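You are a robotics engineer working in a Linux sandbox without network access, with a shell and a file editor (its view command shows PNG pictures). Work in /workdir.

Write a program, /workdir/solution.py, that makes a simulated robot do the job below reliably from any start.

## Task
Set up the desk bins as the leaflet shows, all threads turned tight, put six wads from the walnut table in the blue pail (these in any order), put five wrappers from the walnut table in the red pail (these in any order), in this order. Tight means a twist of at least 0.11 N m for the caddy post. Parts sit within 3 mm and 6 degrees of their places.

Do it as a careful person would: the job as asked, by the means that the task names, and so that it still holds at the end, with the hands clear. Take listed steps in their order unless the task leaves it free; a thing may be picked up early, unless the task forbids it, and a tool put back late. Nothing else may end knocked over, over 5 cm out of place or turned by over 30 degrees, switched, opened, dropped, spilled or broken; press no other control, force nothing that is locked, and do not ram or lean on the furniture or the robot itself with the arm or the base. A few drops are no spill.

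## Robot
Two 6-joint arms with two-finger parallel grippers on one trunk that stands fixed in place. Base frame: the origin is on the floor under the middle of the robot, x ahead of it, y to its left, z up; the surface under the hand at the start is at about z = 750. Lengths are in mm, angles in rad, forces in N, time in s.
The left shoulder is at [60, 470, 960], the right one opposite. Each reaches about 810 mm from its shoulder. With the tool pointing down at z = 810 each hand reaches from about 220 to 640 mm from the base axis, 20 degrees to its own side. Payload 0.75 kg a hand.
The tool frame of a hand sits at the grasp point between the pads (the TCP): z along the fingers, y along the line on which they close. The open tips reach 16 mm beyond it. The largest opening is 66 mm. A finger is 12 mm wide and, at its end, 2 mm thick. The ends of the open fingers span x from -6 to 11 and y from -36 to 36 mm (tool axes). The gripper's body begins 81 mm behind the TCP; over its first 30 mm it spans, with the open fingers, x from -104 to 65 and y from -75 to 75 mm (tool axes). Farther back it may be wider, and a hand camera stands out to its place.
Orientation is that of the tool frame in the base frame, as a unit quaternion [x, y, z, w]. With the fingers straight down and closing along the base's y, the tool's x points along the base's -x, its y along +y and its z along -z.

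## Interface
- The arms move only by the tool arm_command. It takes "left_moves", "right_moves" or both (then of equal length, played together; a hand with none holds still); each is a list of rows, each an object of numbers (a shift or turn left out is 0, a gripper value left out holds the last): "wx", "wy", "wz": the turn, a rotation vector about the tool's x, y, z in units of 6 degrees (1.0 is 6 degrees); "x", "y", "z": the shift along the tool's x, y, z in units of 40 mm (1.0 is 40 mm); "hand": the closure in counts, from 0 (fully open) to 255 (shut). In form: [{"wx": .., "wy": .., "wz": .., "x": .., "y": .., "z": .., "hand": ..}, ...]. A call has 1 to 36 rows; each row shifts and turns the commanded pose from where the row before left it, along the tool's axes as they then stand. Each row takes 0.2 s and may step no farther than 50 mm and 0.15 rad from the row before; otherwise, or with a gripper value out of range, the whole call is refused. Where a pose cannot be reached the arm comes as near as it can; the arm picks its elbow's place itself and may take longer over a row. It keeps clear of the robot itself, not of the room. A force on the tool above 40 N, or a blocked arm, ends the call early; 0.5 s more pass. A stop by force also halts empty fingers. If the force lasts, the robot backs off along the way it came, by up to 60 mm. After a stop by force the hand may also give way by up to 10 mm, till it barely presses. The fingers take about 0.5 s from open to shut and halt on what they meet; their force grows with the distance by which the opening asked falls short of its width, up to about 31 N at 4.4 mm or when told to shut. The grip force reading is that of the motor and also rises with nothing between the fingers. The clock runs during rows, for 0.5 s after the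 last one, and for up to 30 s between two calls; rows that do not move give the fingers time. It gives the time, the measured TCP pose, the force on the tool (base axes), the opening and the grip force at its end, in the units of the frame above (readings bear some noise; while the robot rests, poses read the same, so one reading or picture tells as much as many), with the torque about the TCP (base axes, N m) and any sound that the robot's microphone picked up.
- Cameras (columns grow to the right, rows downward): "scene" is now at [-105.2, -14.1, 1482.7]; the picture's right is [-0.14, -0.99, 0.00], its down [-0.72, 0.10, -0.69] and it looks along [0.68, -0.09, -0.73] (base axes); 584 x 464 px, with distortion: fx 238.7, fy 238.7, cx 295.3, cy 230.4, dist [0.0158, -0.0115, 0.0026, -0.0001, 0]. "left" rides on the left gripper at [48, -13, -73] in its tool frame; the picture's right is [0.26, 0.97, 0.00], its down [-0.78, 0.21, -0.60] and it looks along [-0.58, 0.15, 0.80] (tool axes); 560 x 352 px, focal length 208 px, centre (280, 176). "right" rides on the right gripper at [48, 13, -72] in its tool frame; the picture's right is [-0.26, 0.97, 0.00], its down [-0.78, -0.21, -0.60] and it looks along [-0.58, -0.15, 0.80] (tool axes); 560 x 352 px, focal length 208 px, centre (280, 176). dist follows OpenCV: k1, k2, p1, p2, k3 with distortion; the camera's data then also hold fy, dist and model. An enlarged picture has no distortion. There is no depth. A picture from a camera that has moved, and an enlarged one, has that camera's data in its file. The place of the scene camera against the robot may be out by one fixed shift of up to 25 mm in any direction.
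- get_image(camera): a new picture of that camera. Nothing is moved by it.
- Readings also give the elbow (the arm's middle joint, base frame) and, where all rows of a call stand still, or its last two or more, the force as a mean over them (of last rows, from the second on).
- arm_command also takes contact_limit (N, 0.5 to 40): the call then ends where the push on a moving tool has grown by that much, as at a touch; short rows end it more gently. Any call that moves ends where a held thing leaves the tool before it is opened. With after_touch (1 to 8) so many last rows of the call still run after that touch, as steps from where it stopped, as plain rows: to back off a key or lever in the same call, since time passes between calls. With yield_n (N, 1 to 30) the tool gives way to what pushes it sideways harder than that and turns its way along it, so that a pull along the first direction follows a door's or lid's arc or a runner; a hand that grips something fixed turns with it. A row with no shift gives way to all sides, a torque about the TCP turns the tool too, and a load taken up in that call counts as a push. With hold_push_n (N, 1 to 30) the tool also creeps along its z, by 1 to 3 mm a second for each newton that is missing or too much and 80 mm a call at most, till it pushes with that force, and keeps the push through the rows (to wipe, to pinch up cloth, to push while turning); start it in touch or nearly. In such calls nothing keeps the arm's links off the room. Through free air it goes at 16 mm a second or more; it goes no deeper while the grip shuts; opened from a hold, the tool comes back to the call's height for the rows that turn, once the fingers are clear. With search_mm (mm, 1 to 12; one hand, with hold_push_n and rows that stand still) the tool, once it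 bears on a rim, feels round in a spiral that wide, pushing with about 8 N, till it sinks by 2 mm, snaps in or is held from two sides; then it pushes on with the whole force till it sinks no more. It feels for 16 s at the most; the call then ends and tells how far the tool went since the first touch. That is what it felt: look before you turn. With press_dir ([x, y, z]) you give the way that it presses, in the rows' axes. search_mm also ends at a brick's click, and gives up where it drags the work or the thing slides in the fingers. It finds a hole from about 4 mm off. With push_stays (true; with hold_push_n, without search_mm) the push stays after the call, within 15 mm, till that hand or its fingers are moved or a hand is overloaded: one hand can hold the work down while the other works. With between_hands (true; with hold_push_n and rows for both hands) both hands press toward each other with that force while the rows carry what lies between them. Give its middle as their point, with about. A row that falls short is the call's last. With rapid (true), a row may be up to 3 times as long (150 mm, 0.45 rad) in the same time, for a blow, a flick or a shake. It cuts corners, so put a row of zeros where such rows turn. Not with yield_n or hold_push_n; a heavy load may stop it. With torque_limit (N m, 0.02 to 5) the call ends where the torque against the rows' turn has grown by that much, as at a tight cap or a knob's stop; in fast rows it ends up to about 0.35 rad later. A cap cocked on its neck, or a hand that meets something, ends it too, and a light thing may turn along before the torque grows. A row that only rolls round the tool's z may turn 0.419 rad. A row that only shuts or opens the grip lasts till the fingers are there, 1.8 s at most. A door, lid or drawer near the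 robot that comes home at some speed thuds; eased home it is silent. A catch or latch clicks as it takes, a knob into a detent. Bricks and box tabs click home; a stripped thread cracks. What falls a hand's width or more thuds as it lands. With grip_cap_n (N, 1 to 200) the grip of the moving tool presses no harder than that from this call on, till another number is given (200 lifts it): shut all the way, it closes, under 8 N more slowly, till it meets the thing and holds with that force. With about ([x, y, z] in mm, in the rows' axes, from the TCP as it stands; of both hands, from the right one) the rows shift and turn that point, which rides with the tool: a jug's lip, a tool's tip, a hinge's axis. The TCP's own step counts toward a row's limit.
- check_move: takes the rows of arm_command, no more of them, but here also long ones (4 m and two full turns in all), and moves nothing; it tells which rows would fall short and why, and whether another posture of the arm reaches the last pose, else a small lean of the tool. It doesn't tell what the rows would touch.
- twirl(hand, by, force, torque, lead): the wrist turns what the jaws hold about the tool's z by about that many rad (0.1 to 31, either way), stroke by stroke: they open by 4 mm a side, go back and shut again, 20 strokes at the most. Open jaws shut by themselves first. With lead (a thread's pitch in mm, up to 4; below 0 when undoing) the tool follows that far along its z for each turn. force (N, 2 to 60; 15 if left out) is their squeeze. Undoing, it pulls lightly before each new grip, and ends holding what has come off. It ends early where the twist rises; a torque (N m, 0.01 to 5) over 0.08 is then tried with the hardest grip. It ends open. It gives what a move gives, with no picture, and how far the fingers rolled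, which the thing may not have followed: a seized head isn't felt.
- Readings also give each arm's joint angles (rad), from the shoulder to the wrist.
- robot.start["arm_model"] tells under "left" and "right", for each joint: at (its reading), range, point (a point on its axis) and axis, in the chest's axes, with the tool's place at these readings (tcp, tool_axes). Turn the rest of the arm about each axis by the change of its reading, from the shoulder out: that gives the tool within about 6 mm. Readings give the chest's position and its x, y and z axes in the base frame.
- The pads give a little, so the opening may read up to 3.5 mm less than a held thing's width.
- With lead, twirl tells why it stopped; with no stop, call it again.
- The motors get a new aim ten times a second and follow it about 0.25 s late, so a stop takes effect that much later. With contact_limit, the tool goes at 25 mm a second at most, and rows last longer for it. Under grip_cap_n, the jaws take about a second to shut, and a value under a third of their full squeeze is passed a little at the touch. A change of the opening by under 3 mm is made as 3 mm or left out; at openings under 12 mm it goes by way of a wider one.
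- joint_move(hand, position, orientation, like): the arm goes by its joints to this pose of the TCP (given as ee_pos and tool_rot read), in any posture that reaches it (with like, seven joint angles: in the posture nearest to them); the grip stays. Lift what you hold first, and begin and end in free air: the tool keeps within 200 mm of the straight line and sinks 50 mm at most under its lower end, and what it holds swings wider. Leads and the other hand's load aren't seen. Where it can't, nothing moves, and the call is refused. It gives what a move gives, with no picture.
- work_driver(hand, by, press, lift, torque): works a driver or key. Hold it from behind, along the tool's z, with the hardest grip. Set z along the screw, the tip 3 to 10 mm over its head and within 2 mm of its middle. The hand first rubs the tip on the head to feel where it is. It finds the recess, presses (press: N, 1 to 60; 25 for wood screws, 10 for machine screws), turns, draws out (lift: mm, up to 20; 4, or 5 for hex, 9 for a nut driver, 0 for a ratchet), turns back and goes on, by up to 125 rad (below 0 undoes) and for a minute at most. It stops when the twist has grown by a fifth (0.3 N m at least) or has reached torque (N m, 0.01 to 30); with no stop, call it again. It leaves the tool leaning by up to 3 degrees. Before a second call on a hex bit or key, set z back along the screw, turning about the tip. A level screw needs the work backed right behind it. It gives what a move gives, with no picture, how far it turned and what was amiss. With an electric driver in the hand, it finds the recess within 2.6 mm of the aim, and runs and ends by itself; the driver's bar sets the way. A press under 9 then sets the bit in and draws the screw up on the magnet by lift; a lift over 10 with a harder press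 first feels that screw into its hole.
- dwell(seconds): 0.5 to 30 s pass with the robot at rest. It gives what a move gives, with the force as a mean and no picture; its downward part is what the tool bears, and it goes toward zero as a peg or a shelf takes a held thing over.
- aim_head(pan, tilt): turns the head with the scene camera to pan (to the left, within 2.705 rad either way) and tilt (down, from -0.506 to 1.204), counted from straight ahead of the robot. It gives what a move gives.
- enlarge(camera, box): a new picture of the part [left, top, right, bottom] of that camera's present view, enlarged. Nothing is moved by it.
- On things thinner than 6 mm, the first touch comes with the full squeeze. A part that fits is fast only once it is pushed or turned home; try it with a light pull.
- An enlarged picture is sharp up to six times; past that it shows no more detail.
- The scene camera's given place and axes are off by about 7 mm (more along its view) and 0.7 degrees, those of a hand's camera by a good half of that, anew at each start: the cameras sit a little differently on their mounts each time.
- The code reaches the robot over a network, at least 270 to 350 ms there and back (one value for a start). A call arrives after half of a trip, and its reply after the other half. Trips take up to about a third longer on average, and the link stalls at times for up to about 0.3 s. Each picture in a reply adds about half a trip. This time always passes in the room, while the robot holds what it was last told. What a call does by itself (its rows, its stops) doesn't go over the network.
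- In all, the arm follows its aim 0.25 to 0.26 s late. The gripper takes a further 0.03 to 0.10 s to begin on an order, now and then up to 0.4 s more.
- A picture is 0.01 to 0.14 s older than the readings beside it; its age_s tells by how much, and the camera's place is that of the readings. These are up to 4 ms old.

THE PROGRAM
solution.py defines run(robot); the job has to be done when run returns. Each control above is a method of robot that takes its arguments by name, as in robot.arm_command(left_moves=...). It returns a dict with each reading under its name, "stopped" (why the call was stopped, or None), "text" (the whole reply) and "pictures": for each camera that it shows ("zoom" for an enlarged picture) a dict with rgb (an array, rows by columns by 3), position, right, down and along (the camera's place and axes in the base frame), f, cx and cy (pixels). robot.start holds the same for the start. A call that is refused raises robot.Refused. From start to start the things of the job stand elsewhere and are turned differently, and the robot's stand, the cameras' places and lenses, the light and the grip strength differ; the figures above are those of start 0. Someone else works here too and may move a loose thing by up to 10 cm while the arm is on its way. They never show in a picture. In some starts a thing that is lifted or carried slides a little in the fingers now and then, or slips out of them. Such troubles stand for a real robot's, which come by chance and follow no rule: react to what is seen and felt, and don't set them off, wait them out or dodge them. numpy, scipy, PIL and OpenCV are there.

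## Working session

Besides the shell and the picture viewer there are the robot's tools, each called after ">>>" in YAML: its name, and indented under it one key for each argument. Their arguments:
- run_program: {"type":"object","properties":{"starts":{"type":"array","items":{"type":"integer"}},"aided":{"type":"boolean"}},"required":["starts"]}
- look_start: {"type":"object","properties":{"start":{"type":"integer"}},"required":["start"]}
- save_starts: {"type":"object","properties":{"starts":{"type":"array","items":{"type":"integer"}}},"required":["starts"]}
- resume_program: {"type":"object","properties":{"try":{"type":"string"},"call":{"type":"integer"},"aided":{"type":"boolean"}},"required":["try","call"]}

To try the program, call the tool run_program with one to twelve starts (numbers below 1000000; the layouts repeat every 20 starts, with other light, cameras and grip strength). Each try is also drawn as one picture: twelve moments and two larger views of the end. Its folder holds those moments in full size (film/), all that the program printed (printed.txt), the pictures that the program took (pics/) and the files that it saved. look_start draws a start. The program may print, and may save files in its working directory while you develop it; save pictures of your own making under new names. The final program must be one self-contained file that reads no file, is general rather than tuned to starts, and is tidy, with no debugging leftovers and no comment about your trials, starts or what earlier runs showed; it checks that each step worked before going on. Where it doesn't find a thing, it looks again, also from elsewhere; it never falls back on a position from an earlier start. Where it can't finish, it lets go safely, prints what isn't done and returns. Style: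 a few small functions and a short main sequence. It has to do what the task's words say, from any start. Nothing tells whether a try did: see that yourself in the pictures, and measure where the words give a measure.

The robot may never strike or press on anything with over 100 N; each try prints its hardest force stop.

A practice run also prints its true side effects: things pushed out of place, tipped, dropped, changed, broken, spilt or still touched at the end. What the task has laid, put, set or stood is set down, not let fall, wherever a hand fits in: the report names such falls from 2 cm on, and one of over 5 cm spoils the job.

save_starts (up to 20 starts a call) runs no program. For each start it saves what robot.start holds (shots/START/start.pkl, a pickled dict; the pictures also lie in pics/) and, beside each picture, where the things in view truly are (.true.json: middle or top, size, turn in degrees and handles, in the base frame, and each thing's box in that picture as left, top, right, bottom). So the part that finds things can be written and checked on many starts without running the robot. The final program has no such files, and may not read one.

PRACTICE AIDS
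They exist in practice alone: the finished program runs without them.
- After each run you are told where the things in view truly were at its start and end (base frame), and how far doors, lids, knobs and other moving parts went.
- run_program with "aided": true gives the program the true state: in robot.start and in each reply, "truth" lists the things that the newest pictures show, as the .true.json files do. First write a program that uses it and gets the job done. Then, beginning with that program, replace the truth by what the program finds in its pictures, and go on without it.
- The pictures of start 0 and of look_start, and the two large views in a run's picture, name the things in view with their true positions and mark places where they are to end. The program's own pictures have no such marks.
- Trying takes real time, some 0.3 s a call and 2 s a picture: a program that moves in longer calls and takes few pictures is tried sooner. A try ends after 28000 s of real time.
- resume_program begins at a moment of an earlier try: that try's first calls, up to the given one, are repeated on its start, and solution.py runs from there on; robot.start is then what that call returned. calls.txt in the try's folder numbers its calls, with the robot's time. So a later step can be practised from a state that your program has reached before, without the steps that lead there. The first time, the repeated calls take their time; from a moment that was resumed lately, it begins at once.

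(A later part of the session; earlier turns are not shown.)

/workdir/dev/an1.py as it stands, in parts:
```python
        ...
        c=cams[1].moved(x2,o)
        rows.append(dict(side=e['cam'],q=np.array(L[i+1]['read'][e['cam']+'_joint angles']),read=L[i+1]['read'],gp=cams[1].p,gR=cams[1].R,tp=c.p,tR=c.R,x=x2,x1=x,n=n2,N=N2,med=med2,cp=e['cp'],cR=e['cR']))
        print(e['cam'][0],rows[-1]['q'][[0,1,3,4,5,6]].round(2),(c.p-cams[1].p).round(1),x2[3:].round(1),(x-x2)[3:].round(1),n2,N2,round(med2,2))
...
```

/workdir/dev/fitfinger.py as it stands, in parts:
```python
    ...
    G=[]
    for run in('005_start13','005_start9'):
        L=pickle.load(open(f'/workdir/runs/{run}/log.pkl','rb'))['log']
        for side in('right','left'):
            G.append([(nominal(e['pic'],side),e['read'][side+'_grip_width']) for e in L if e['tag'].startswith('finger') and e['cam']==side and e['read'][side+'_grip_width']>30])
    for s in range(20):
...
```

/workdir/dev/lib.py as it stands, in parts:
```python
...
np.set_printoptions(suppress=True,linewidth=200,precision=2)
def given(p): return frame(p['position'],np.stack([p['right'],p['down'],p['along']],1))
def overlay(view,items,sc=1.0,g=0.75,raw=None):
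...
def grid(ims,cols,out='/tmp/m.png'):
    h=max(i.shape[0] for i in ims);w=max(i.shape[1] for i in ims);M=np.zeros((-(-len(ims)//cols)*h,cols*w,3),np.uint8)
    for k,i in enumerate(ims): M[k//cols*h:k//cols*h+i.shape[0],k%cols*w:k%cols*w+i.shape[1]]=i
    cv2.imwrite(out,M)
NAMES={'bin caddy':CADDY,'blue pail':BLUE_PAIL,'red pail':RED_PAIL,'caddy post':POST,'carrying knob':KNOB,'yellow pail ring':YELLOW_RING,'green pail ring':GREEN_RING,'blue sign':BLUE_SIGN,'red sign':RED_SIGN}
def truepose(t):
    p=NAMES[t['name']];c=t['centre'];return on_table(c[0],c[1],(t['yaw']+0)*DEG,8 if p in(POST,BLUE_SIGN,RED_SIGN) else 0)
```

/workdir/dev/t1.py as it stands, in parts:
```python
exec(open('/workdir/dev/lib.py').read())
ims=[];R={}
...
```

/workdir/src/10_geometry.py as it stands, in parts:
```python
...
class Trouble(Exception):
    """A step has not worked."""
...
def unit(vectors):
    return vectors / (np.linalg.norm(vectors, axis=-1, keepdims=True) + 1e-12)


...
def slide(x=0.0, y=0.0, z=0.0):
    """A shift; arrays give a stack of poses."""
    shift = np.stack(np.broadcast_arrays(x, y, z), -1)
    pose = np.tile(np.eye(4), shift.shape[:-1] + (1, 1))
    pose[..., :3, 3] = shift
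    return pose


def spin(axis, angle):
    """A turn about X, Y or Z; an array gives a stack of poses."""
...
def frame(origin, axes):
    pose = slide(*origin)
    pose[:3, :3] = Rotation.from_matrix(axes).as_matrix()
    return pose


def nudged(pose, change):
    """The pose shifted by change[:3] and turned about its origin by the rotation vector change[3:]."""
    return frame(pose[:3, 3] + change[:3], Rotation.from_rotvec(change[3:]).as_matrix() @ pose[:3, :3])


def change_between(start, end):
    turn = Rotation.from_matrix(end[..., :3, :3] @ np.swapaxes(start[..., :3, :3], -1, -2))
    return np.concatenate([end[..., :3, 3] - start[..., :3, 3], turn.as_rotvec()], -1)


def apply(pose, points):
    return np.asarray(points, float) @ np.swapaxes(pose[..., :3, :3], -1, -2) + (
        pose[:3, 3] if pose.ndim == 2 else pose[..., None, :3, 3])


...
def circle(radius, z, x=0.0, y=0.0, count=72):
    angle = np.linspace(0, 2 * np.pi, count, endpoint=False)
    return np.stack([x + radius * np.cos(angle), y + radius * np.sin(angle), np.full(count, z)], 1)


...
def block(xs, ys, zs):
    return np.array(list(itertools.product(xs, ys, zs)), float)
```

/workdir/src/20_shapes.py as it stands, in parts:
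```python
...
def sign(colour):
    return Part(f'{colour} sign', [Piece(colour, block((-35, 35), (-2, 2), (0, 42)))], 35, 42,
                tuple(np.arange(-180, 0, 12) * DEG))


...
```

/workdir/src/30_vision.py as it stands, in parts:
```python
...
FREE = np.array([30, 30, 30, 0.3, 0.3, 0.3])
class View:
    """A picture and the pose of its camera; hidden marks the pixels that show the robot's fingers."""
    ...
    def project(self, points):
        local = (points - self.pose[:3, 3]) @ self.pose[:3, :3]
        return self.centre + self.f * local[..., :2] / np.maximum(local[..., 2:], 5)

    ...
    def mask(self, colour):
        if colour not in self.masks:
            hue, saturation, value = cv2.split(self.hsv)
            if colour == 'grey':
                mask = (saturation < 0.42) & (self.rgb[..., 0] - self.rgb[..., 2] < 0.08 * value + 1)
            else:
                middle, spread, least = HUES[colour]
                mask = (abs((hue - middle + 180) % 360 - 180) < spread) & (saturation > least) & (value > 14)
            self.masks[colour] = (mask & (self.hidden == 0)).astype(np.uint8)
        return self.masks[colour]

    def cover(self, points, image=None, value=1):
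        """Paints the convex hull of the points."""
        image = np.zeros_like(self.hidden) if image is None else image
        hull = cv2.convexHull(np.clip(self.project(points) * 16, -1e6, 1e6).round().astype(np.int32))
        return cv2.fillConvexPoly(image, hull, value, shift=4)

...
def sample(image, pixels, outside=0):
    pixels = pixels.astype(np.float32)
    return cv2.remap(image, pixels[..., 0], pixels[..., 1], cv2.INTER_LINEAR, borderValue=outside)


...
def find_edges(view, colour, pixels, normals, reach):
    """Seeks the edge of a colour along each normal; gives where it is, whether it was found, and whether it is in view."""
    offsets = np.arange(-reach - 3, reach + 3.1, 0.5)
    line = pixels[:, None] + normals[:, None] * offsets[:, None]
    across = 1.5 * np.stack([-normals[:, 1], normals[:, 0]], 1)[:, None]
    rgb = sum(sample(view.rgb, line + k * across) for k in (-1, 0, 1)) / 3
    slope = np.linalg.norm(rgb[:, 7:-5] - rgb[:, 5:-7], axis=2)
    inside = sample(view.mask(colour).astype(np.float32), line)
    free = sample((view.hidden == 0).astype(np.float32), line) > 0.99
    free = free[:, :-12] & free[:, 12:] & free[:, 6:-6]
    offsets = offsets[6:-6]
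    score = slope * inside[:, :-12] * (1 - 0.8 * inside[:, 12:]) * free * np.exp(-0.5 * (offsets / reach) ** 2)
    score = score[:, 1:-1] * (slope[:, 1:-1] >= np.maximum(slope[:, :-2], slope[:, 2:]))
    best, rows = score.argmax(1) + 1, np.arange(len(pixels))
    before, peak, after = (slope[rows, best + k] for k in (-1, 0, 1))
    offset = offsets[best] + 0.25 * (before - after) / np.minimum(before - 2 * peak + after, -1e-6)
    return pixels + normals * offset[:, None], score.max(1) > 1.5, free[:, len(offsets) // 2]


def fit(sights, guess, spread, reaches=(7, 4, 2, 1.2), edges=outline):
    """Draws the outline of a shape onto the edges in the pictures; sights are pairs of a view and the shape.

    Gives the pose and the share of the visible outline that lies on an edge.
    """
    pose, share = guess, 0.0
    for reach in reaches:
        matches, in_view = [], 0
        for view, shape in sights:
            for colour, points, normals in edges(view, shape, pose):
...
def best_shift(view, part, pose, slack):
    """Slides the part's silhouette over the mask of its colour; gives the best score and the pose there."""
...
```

```bash
cd /workdir; cat > src/40_arm.py <<'E'
# ---------------------------------------------------------------- the arms

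UPPER_ARM, FOREARM, HAND, CRANK = 305.9, 300.0, 199.7, 0.1958
LOWEST = np.array([-2.2, -1.2, 0.40, -2.4, 0.25, -2.92])
HIGHEST = np.array([2.2, 1.39, 2.6, 2.4, 2.10, 2.92])
DOWN = spin(Y, np.pi)
STICTION = np.array([0.05, 0.55, 0.3, 0.08, 0.06, 0.14]) * DEG  # how far each joint trails its command
DROOP = np.array([0, -0.35, 0, 0, -0.1, 0]) * DEG
ERROR_SPREAD = np.r_[np.array([0.7, 0.7, 0.9, 2.5, 2.5, 3.5]) * DEG,  # joint offsets
                     np.array([0.0, 0.15, 0.25, 0.8, 1.0, 0.8]) * DEG + 1e-6,  # give, for each N m
                     12, 12, 10, 0.5 * DEG, 0.5 * DEG, 0.4, 0.4, 0.8, 0.2 * DEG, 0.2 * DEG, 0.2 * DEG]  # base, camera


def joint_frames(angles):
    """The frames of the six joints and of the tool, seen from the shoulder."""
    frames, pose = [], np.eye(4)
    for k, (axis, length) in enumerate(zip((Z, Y, Y, Z, Y, Z), (0, UPPER_ARM, FOREARM, 0, 0, HAND))):
        frames.append(pose @ spin(axis, angles[..., k]))
        pose = frames[-1] @ slide(z=length)
    return frames + [pose]


def joint_angles(tool):
    """The angles that give the tool this pose, seen from the shoulder; a stretched arm where it is too far."""
    x, y, z = np.moveaxis(tool[..., :3, 3] - HAND * tool[..., :3, 2], -1, 0)
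    bend = np.arccos(np.clip((x * x + y * y + z * z - UPPER_ARM ** 2 - FOREARM ** 2) / (2 * UPPER_ARM * FOREARM), -1, 1))
    swing = np.arctan2(y, x)
    lift = np.arctan2(np.hypot(x, y), z) - np.arctan2(FOREARM * np.sin(bend), UPPER_ARM + FOREARM * np.cos(bend))
    wrist = spin(Y, -lift - bend) @ spin(Z, -swing) @ tool
    return np.stack([swing, lift, bend, np.arctan2(wrist[..., 1, 2], wrist[..., 0, 2]),
                     np.arccos(np.clip(wrist[..., 2, 2], -1, 1)), np.arctan2(wrist[..., 2, 1], -wrist[..., 2, 0])], -1)


def within_range(angles):
    return ((angles > LOWEST) & (angles < HIGHEST)).all(-1)


def weight_torques(angles):
    """Roughly what the arm's own weight asks of each joint, in N m."""
    frames = joint_frames(angles)
    masses = [(frames[1] @ slide(z=150), 8, 1), (frames[2] @ slide(z=150), 8.5, 3), (frames[5] @ slide(-10, 0, 90), 8.5, 5)]
    torques = np.zeros(np.shape(angles))
    for k, axis in enumerate((Z, Y, Y, Z, Y, Z)):
        for centre, weight, last in masses:
            lever = centre[..., :3, 3] - frames[k][..., :3, 3]
            torques[..., k] += (k <= last) * weight * np.cross(lever, frames[k][..., :3, axis])[..., 2] / 1000
    return torques


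def finger_edges(view, opening, pose):
    """The outline of the fingertips in the hand's camera; pose is that of the tool, taken about the camera."""
    lines = (((13.9, 13.7, -11), (8.85, 2.8, 14.2), 12), ((6.6, 0, 16), (-2, 0, 16), 6), ((-1.8, 0.07, 14.2), (-13.9, 3.4, -20), 12))
    for (start, end, count), side in itertools.product(lines, (1, -1)):
        points = (np.linspace(start, end, count) + [0, opening / 2, 0]) * [1, side, 1] - view.pose[:3, 3]
        along = unit(np.gradient(view.project(apply(pose, points)), axis=0))
        yield 'any', points, along @ [[0, 1], [-1, 0]]


def finger_corners(opening, side):
    corners = np.vstack([block((-4.5, 9), (-0.8, 3), (16.5,)), block((-15, 17), (2, 19), (-20,)), block((-27, 27), (4, 29), (-48,))])
    return (corners + [0, opening / 2, 0]) * [1, side, 1]


def camera_pose(picture):
    return frame(picture['position'], np.stack([picture['right'], picture['down'], picture['along']], 1))


def zoom(robot, camera, wide, points, margin=8):
    """An enlarged picture that holds the points; wide is a view of the whole picture."""
    size = np.array(wide.rgb.shape[1::-1], float)
    pixels = np.clip(wide.project(points) + 0.5, 0, size)
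    extent = size * np.clip(((np.ptp(pixels, axis=0) + 2 * margin) / size).max(), 0.07, 1)
    corner = np.clip((pixels.min(0) + pixels.max(0) - extent) / 2, 0, size - extent)
    return robot.enlarge(camera=camera, box=[*map(float, corner), *map(float, corner + extent)])['pictures']['zoom']


class Arm:
    """Moves an arm to true poses, making up for its calibrated errors and for the friction in its joints."""

    def __init__(self, robot, side):
        self.robot, self.side, self.sign = robot, side, 1 if side == 'left' else -1
        self.shoulder = slide(60, 470 * self.sign, 960)
        self.given_mount = frame((48.1, -12.7 * self.sign, -72.7), np.transpose(
            [[0.256 * self.sign, 0.9666, 0], [-0.7755, 0.2054 * self.sign, -0.597], [-0.5772, 0.1528 * self.sign, 0.8022]]))
        self.mount = self.given_mount
        self.wide = View(robot.start['pictures'][side], self.mount)
        self.error, self.sightings = np.zeros(len(ERROR_SPREAD)), []
        self.home = joint_angles(slide(220, 50 * self.sign, 120) @ DOWN)
        self.read(robot.start)
        self.aim = self.angles + DROOP

    def read(self, reply):
        tool = frame(reply[f'{self.side}_ee_pos'], Rotation.from_quat(reply[f'{self.side}_tool_rot']).as_matrix())
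        self.angles = joint_angles(inverse(self.shoulder) @ tool)
        self.opening, self.force = reply[f'{self.side}_grip_width'], np.array(reply[f'{self.side}_contact_force'])
        return reply

    def base(self, error):
        return nudged(self.shoulder, np.r_[error[12:17], 0])

    def true_pose(self, angles, error=None):
        error = self.error if error is None else error
        return self.base(error) @ joint_frames(angles + error[:6] + error[6:12] * weight_torques(angles))[-1]

    def angles_for(self, pose):
        angles = joint_angles(inverse(self.base(self.error)) @ pose) - self.error[:6]
        return angles - self.error[6:12] * weight_torques(angles)

    def reaches(self, pose):
        return within_range(self.angles_for(pose))

    def bearing(self, pose):
        return np.arctan2(pose[..., 1, 3] - self.shoulder[1, 3], pose[..., 0, 3] - self.shoulder[0, 3])

    @property
    def pose(self):
        return self.true_pose(self.angles)

    def command(self, rows, **options):
        return self.read(self.robot.arm_command(**{f'{self.side}_moves': rows}, **options))

    def send(self, aims, speed, rest=0, **options):
        """Runs the command through these joint angles, at so many mm a row; gives why it was stopped, or None."""
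        aims = np.vstack([self.aim, aims])
        aims = np.vstack([np.linspace(a, b, 2 + int(abs(b - a).max() / 0.02))[:-1] for a, b in zip(aims, aims[1:])] + [aims[-1]])
        poses = joint_frames(aims)[-1]
        steps = change_between(poses[:-1], poses[1:])
        spent = np.r_[0, np.cumsum(np.maximum(np.linalg.norm(steps[:, :3], axis=1) / speed,
                                              np.linalg.norm(steps[:, 3:], axis=1) / 0.14))]
        marks = np.r_[np.linspace(0, spent[-1], 2 + int(spent[-1])), [spent[-1]] * rest]
        aims = np.stack([np.interp(marks, spent, column) for column in aims.T], 1)
        poses = joint_frames(aims)[-1]
        steps = change_between(np.eye(4), inverse(poses[:-1]) @ poses[1:]) / np.repeat([40, 6 * DEG], 3)
        rows = [dict(zip(('x', 'y', 'z', 'wx', 'wy', 'wz'), map(float, step))) for step in steps]
        for first in range(0, len(rows), 36):
            stopped = self.command(rows[first:first + 36], **options)['stopped']
            if stopped:
                self.aim = self.angles + DROOP
                return stopped
        self.aim = aims[-1]
        return None

    def follow(self, path, speed=40, **options):
        """Moves through a list of joint angles; the command leads each joint by its friction."""
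        path = np.vstack([self.angles, path])
        lead = DROOP + STICTION * np.tanh(np.diff(path, axis=0) / (0.1 * DEG))
        return self.send(np.stack([path[:-1] + lead, path[1:] + lead], 1).reshape(-1, 6), speed, **options)

    def line(self, start, end):
        """The joint angles along the straight line between two poses."""
        change = change_between(start, end)
        count = 2 + int(max(np.linalg.norm(change[:3]) / 20, np.linalg.norm(change[3:]) / 0.15))
        return self.angles_for(np.array([nudged(start, change * share) for share in np.linspace(0, 1, count)]))

    def go(self, pose, speed=15, **options):
        path = self.line(self.pose, pose)[1:]
        if not ((path > LOWEST - 0.2) & (path < HIGHEST + 0.03)).all():
            raise Trouble(f'the {self.side} arm does not reach that far')
        return self.follow(path, speed, **options)

    def settle(self, pose, tolerance=0.6, tries=5):
        """Corrects the command until the tool has come to this pose."""
        goal = self.angles_for(pose)
        for _ in range(tries):
            off = change_between(self.pose, pose)
            if max(*abs(off[:3] / [1, 1, 2]), 100 * np.linalg.norm(off[3:])) < tolerance:
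                break
            way = np.sign(goal - self.angles) * (abs(goal - self.angles) > 0.02 * DEG)
            lead = self.aim - self.angles
            self.send([goal + np.where(way * (lead - DROOP) < 0.7 * STICTION * abs(way), DROOP + 0.7 * way * STICTION, lead)], 20, rest=1)

    def grip(self, opening, **options):
        """Opens the fingers that far; 0 shuts them on what lies between."""
        self.command([{'hand': float(np.interp(opening, (0, 19, 35, 50, 66), (255, 180, 120, 60, 0)))}], **options)
        return self.opening

    def rest_at(self, angles):
        """Ends a move with a joint move, after which the commanded pose is known again."""
        tool = self.shoulder @ joint_frames(angles)[-1]
        self.read(self.robot.joint_move(hand=self.side, position=tool[:3, 3].tolist(),
                                        orientation=Rotation.from_matrix(tool[:3, :3]).as_quat().tolist()))
        self.aim = angles

    def look(self, points):
        """An enlarged view of these points from the hand's camera."""
        picture = zoom(self.robot, self.side, self.wide, apply(inverse(self.pose), points))
        self.angles = joint_angles(inverse(self.shoulder) @ camera_pose(picture) @ inverse(self.given_mount))
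        view = View(picture, self.pose @ nudged(self.mount, self.error[17:]))
        for side in (1, -1):
            view.cover(apply(self.pose, finger_corners(self.opening, side)), view.hidden)
        return view

    def find_fingers(self):
        """Finds where the camera sits on the hand, from its pictures of the fingertips."""
        sights = []
        for opening in (36, 50, 66):
            self.grip(opening)
            picture = zoom(self.robot, self.side, self.wide, block((-15, 20), (-46, 46), (-5, 16)))
            sights.append((View(picture, self.given_mount), self.opening))
        self.mount = fit_mount(sights, self.given_mount)

    def calibrate(self):
        """Fits the arm's errors to all sightings: joint angles, a landmark's pose in the camera and its true pose."""
        angles, seen, true = map(np.array, zip(*self.sightings))

        def misses(scaled):
            error = scaled * ERROR_SPREAD
            off = change_between(true, self.true_pose(angles, error) @ nudged(self.mount, error[17:]) @ seen)
            return np.r_[(off / [0.6, 0.6, 0.8, 0.3 * DEG, 0.3 * DEG, 0.15 * DEG]).ravel(), scaled]

        self.error = least_squares(misses, self.error / ERROR_SPREAD, loss='soft_l1', f_scale=1.5).x * ERROR_SPREAD


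def fit_mount(sights, mount):
    guess = slide(*mount[:3, 3])
    shifts = block(*[np.arange(-11, 11.1)] * 3)
    scores = 0
    for view, opening in sights:
        for _, points, normals in finger_edges(view, opening, guess):
            pixels = view.project(apply(guess, points[::2]) + shifts[:, None])
            step = sample(view.rgb, pixels + 4 * normals[::2]) - sample(view.rgb, pixels - 4 * normals[::2])
            scores = scores + np.minimum(np.linalg.norm(step, axis=2), 25).sum(1)
    found, share = fit(sights, slide(*shifts[scores.argmax()]) @ guess, np.repeat([3, 0.15 * DEG], 3), (1.5, 1, 0.6), finger_edges)
    return guess @ inverse(found) @ mount


E
python3 - <<'E'
s=open('/workdir/src/30_vision.py').read()
s=s.replace("""            if colour == 'grey':""","""            if colour == 'any':
                mask = value >= 0
            elif colour == 'grey':""")
s=s.replace("score.max(1) > 1.5","score.max(1) > 0.5")
open('/workdir/src/30_vision.py','w').write(s)
E
cat > dev/t3.py <<'E'
exec(open('/workdir/dev/lib.py').read())
out={}
for run in('005_start13','005_start9'):
    D=pickle.load(open(f'runs/{run}/log.pkl','rb'));L=D['log']
    rob=type('R',(),dict(start=D['start']))
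    C=[truepose(t) for t in D['start']['truth'] if t['name']=='bin caddy'][0]
    for side in('right','left'):
        a=Arm(rob,side)
        q=np.array(D['start'][side+'_joint angles'])[[0,1,3,4,5,6]]*[-a.sign,1,1,-a.sign,1,-a.sign]+[0,CRANK,-CRANK,0,0,0]
        print((a.angles-q)/DEG, change_between(a.given_mount,inverse(a.pose)@camera_pose(D['start']['pictures'][side]))/[1,1,1,DEG,DEG,DEG])
        S=[(View(e['pic'],a.given_mount),e['read'][side+'_grip_width']) for e in L if e['tag'].startswith('finger') and e['cam']==side and e['read'][side+'_grip_width']>30 and e['box']]
        t0=time.time();a.mount=fit_mount(S,a.given_mount);print(len(S),'mount',change_between(a.given_mount,a.mount)/[1,1,1,DEG,DEG,DEG],time.time()-t0)
        sh=[]
        for i,e in enumerate(L):
            if e['tag']!='cal' or e['cam']!=side: continue
            pic=L[i+1]['pic']
            a.angles=joint_angles(inverse(a.shoulder)@camera_pose(pic)@inverse(a.given_mount))
            v=View(pic,a.pose@nudged(a.mount,a.error[17:]))
            for s in(1,-1): v.cover(apply(a.pose,finger_corners(66,s)),v.hidden)
            sc,g=max((best_shift(v,CADDY,C@spin(Z,k*DEG),70) for k in((-6,0,6) if len(a.sightings)<3 else (0,))),key=lambda r:r[0])
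            pose,share=fit([(v,CADDY)],g,FREE,(14,8,4,2,1.2,1.2));sh.append(share)
            if share>0.6:
                a.sightings.append((a.angles,inverse(v.pose)@pose,C))
                if len(a.sightings) in(1,2,3,6,12): a.calibrate()
        print(np.array(sh).round(1));out[run,side]=(a.mount,a.sightings)
        t0=time.time();a.calibrate();print(time.time()-t0,'err',a.error[:12]/DEG,a.error[12:]/[1,1,1,DEG,DEG,1,1,1,DEG,DEG,DEG])
        an,se,tr=map(np.array,zip(*a.sightings));off=change_between(tr,a.true_pose(an)@nudged(a.mount,a.error[17:])@se)/[1,1,1,DEG,DEG,DEG];print('rms',off.std(0),np.median(abs(off),0)*1.48)
pickle.dump(out,open('dev/sight005.pkl','wb'))
E
python3 dev/t3.py
```

```text
[ 0.05 -0.06  0.06 -0.05 -0.08  0.11] [-0.42  0.45 -0.66 -0.05 -0.05  0.03]
3 mount [-4.8  -3.95  0.9   0.02 -0.05 -0.  ] 0.1654214859008789
[1.  0.9 1.  1.  0.9 1.  1.  1.  0.9 0.9 0.9 0.9 1.  1.  1.  1.  0.9 1.  1.  1.  1.  0.7 0.7 0.8 1.  1.  1.  1.  1.  1.  0.9 1.  0.9 0.9 1.  1.  0.9 1.  1.  1.  1.  0.9 0.9 1.  1.  1.  1.  1. ]
0.1188511848449707 err [-0.02 -0.23 -0.19  0.4   1.03 -3.83  0.   -0.02  0.05  0.05 -0.19  0.29] [ 4.35 -1.88  0.81 -0.12  0.57 -0.19 -0.02 -0.42 -0.03 -0.22 -0.01]
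rms [0.58 0.63 1.24 0.24 0.75 0.13] [0.4  0.27 0.57 0.14 0.23 0.06]
[-0.07 -0.08  0.01  0.   -0.11 -0.01] [-0.95 -0.17  0.28 -0.09 -0.08 -0.02]
3 mount [-5.04  2.15  3.6   0.01 -0.05 -0.13] 0.13589715957641602
[1.  0.9 1.  0.9 1.  0.9 0.9 1.  1.  1.  1.  1.  1.  1.  1.  1.  1.  0.9 1.  1.  1.  1.  1.  1.  1.  1.  1.  0.9 1.  1.  1.  1.  1.  1.  1.  1.  1.  0.9 0.9 0.9 0.8 0.9 1.  1.  1.  1.  1.  1. ]
0.11500930786132812 err [ 1.08 -0.62 -0.02 -2.84 -2.5   1.37 -0.    0.02 -0.04  0.07  0.06  0.44] [-13.18   1.04  -0.33   0.04   0.35  -0.43   0.13   0.16  -0.07  -0.15  -0.  ]
rms [0.55 0.53 0.92 0.22 0.27 0.17] [0.41 0.36 0.54 0.15 0.14 0.09]
[ 0.01  0.03  0.08  0.02 -0.09  0.1 ] [-0.3   0.51 -0.13  0.04 -0.04  0.01]
3 mount [-6.83 -0.9   4.45 -0.06 -0.03 -0.04] 0.13944220542907715
[0.9 0.9 0.8 1.  0.9 1.  1.  1.  0.8 1.  1.  1.  0.9 1.  0.9 0.9 0.9 1.  1.  0.9 1.  1.  1.  0.9 1.  0.9 0.8 0.9 0.7 1.  1.  0.9 1.  0.9 0.9 0.9 0.9 0.9 1.  1.  0.9 0.9 0.9 0.9 0.9 0.9 0.9 0.9]
0.13950514793395996 err [ 0.81  0.26 -0.23 -2.69  1.4   1.91 -0.   -0.    0.02  0.03 -0.06  0.25] [ 3.77  1.74  3.42 -0.16  0.23 -0.07 -0.34  0.28 -0.21 -0.17  0.06]
rms [0.76 0.45 0.98 0.4  0.41 0.26] [0.51 0.26 0.79 0.17 0.26 0.06]
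[ 0.01 -0.11  0.17  0.12 -0.15 -0.02] [-1.    0.08  0.17  0.01  0.02 -0.04]
3 mount [ 1.   -4.15  1.93 -0.1   0.03  0.19] 0.147674560546875
[1.  0.9 0.9 0.8 1.  0.9 0.9 0.8 0.9 0.9 0.9 1.  0.9 0.9 0.9 0.9 1.  0.8 0.9 1.  1.  0.9 0.9 0.9 1.  0.9 1.  0.9 0.9 0.9 1.  1.  0.9 1.  0.9 0.9 1.  0.8 0.9 0.8 0.9 0.9 0.9 1.  1.  0.9 0.9 1. ]
0.12094759941101074 err [ 0.65 -0.68  0.25 -1.89  0.13  1.11 -0.    0.02  0.02  0.1   0.1   0.09] [-0.19  0.11  2.52 -0.05  0.47  0.2   0.07  0.31 -0.02 -0.06 -0.03]
rms [0.8  0.67 1.08 0.32 0.27 0.23] [0.49 0.4  0.69 0.18 0.15 0.09]
```

```bash
cd /workdir; cat > dev/t4.py <<'E'
exec(open('/workdir/dev/lib.py').read())
out=pickle.load(open('dev/sight005.pkl','rb'));ims=[]
def plot(x,y,label,yl,W=260,H=200):
    im=np.full((H,W,3),255,np.uint8);cv2.line(im,(0,H//2),(W,H//2),(200,200,200));lo,hi=min(x.min(),0)-1e-3,max(x.max(),0)+1e-3
    X0=int(-lo/(hi-lo)*(W-10)+5);cv2.line(im,(X0,0),(X0,H),(200,200,200));cv2.rectangle(im,(0,0),(W-1,H-1),(0,0,0))
    for a,b in zip(x,y): cv2.circle(im,(int((a-lo)/(hi-lo)*(W-10)+5),int(np.clip(H/2-b/yl*H/2,2,H-2))),2,(200,0,0),-1)
    cv2.putText(im,f'{label} [{lo:.2f},{hi:.2f}] +-{yl}',(3,12),0,.4,(0,0,0));return im
for (run,side),(mount,S) in out.items():
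    D=pickle.load(open(f'runs/{run}/log.pkl','rb'));a=Arm(type('R',(),dict(start=D['start'])),side);a.mount=mount;a.sightings=S;a.calibrate()
    an,se,tr=map(np.array,zip(*S));meas=tr@inverse(se)@inverse(nudged(a.mount,a.error[17:]))
    dq=(a.angles_for(meas)-an)/DEG;tq=weight_torques(an)
    for j in range(6): ims.append(plot(tq[:,j] if j else an[:,0],dq[:,j],f'{side} j{j}',1.5))
    # cross validation with few sightings
    rng=np.random.default_rng(0);E=[]
    for k in range(12):
        idx=rng.choice(len(S),6,replace=False);a.sightings=[S[i] for i in idx];a.error*=0;a.calibrate()
        E.append(change_between(tr,a.true_pose(an)@nudged(a.mount,a.error[17:])@se)/[1,1,1,DEG,DEG,DEG])
    print(np.median(abs(np.vstack(E)),0)*1.48)
grid(ims,6)
E
python3 dev/t4.py
```

```text
[0.69 0.62 0.69 0.19 0.26 0.09]
[0.54 0.44 0.63 0.17 0.22 0.11]
[0.67 0.43 0.97 0.23 0.36 0.11]
[0.65 0.51 0.74 0.27 0.19 0.12]
```

View /tmp/m.png

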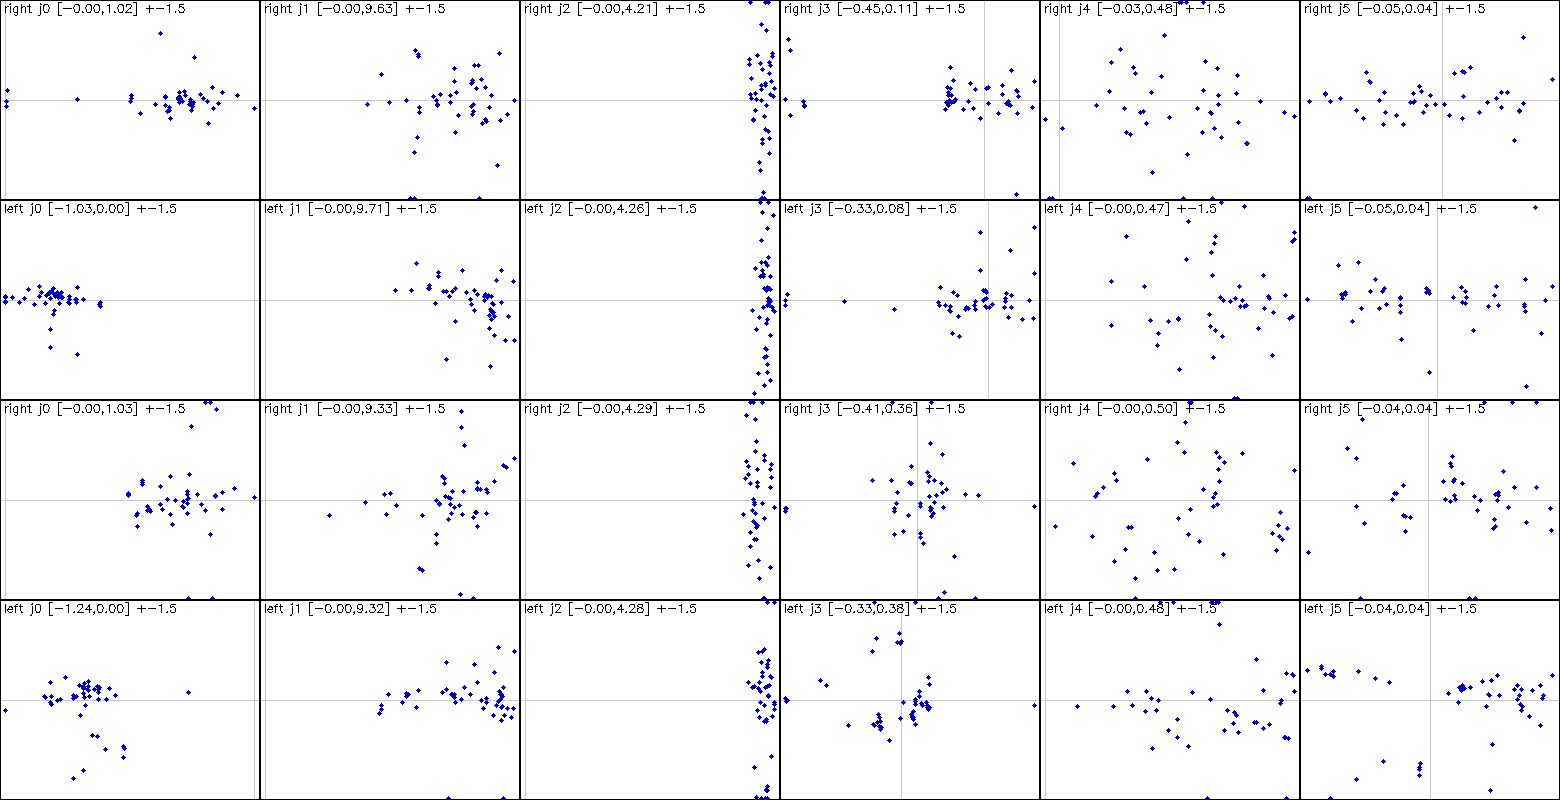

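```bash
cd /workdir; ls runs/008_start0/film runs/008_start0; python3 -c "
import cv2;a=cv2.imread('runs/008_start0/film.png');print(a.shape)"
```

```text
runs/008_start0:
calls.txt
film
film.png
log.pkl
pics
printed.txt
solution.py

runs/008_start0/film:
00_0s.png
01_6s.png
02_11s.png
03_17s.png
04_22s.png
05_28s.png
06_28s.png
07_33s.png
08_34s.png
09_40s.png
10_48s.png
11_48s.png
(1000, 1280, 3)
```

View /workdir/runs/008_start0/film.png

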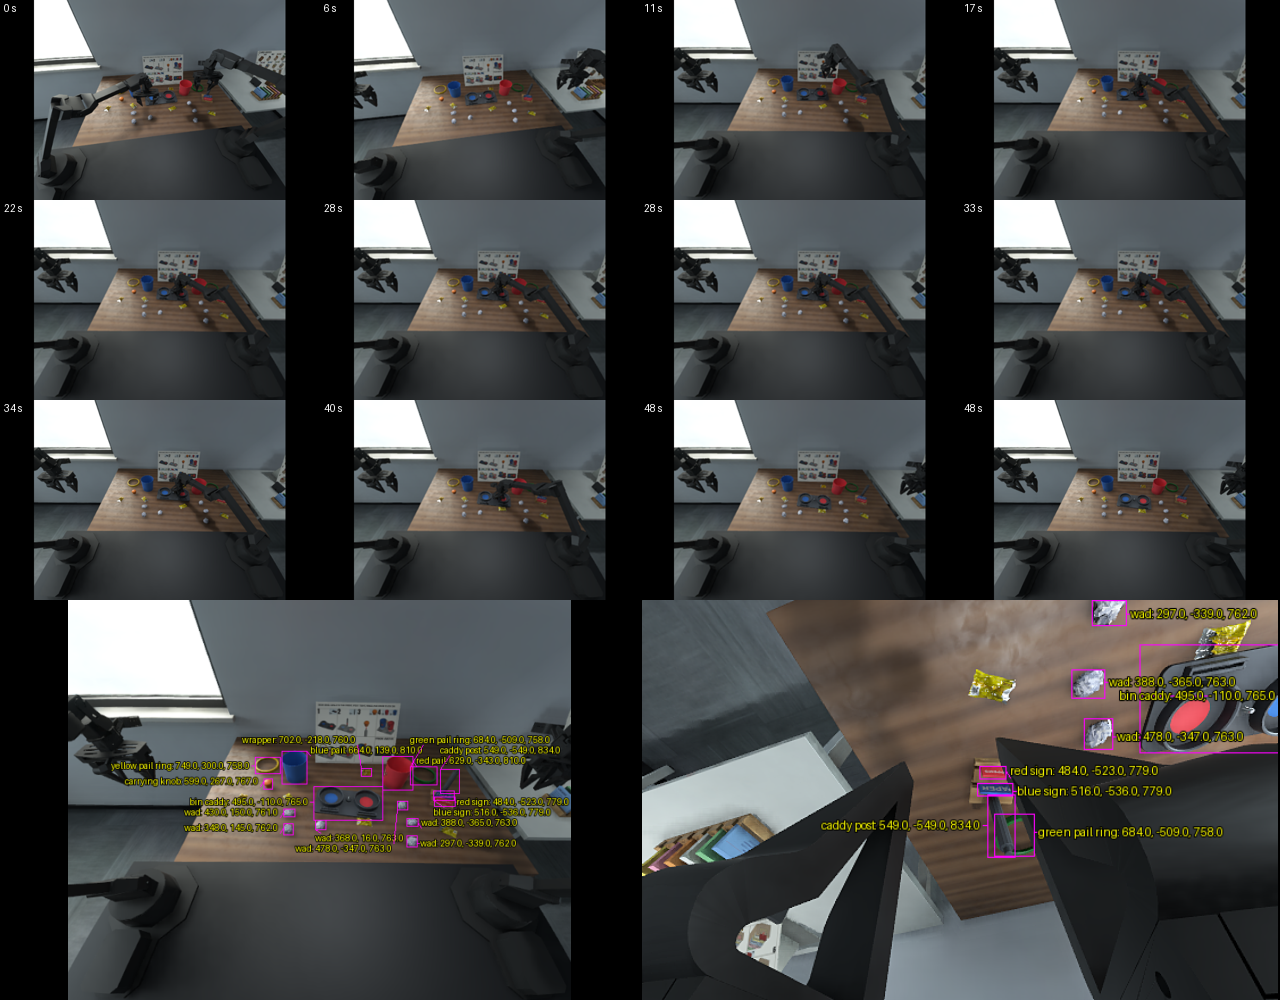

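```bash
cd /workdir; cat > dev/t5.py <<'E'
exec(open('/workdir/dev/lib.py').read())
def stitch(tiles):
    f=tiles[0]['f'];corners=np.array([[(np.array(c)-[t['cx'],t['cy']])*f/t['f'] for c in((0,0),t['rgb'].shape[1::-1])] for t in tiles]).reshape(-1,2)
    cx,cy=-corners.min(0);rgb=np.zeros((*np.ptp(corners,axis=0).astype(int)[::-1],3),np.uint8)
    for t in tiles:
        k=f/t['f'];cv2.warpAffine(t['rgb'],np.array([[k,0,cx-.5-k*(t['cx']-.5)],[0,k,cy-.5-k*(t['cy']-.5)]]),rgb.shape[1::-1],rgb,borderMode=cv2.BORDER_TRANSPARENT)
    return dict(tiles[0],rgb=rgb,cx=cx,cy=cy)
cams=pickle.load(open('dev/cams009.pkl','rb'));ims=[]
for s in(31,24,28,22):
    L=pickle.load(open(f'runs/009_start{s}/log.pkl','rb'))['log']
    v=View(stitch([e['pic'] for e in L if e['tag']=='tile']),cams[s])
    xs,ys=np.meshgrid(np.arange(860,200,-1.5),np.arange(740,-740,-1.5),indexing='ij')
    top=sample(v.rgb,v.project(np.stack([xs,ys,0*xs+762],-1)))
    lg=np.log(top+8)
    bg=cv2.resize(cv2.medianBlur(cv2.resize(top.astype(np.uint8),None,fx=.25,fy=.25,interpolation=cv2.INTER_AREA),19),top.shape[1::-1]).astype(np.float32)
    d=lg-np.log(bg+8);g=lg.mean(2)
    tex=cv2.GaussianBlur(abs(g-cv2.GaussianBlur(g,(0,0),2.5)),(0,0),2)
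    F=np.stack([tex*10,(d[...,2]-d[...,0])*2.5,d[...,2]*1.2],-1)
    ims+=[top[:,:,::-1].astype(np.uint8),(np.clip(F,0,1)*255).astype(np.uint8)[:,:,::-1]]
grid(ims,2)
E
python3 dev/t5.py
```

```text
(no output)
```

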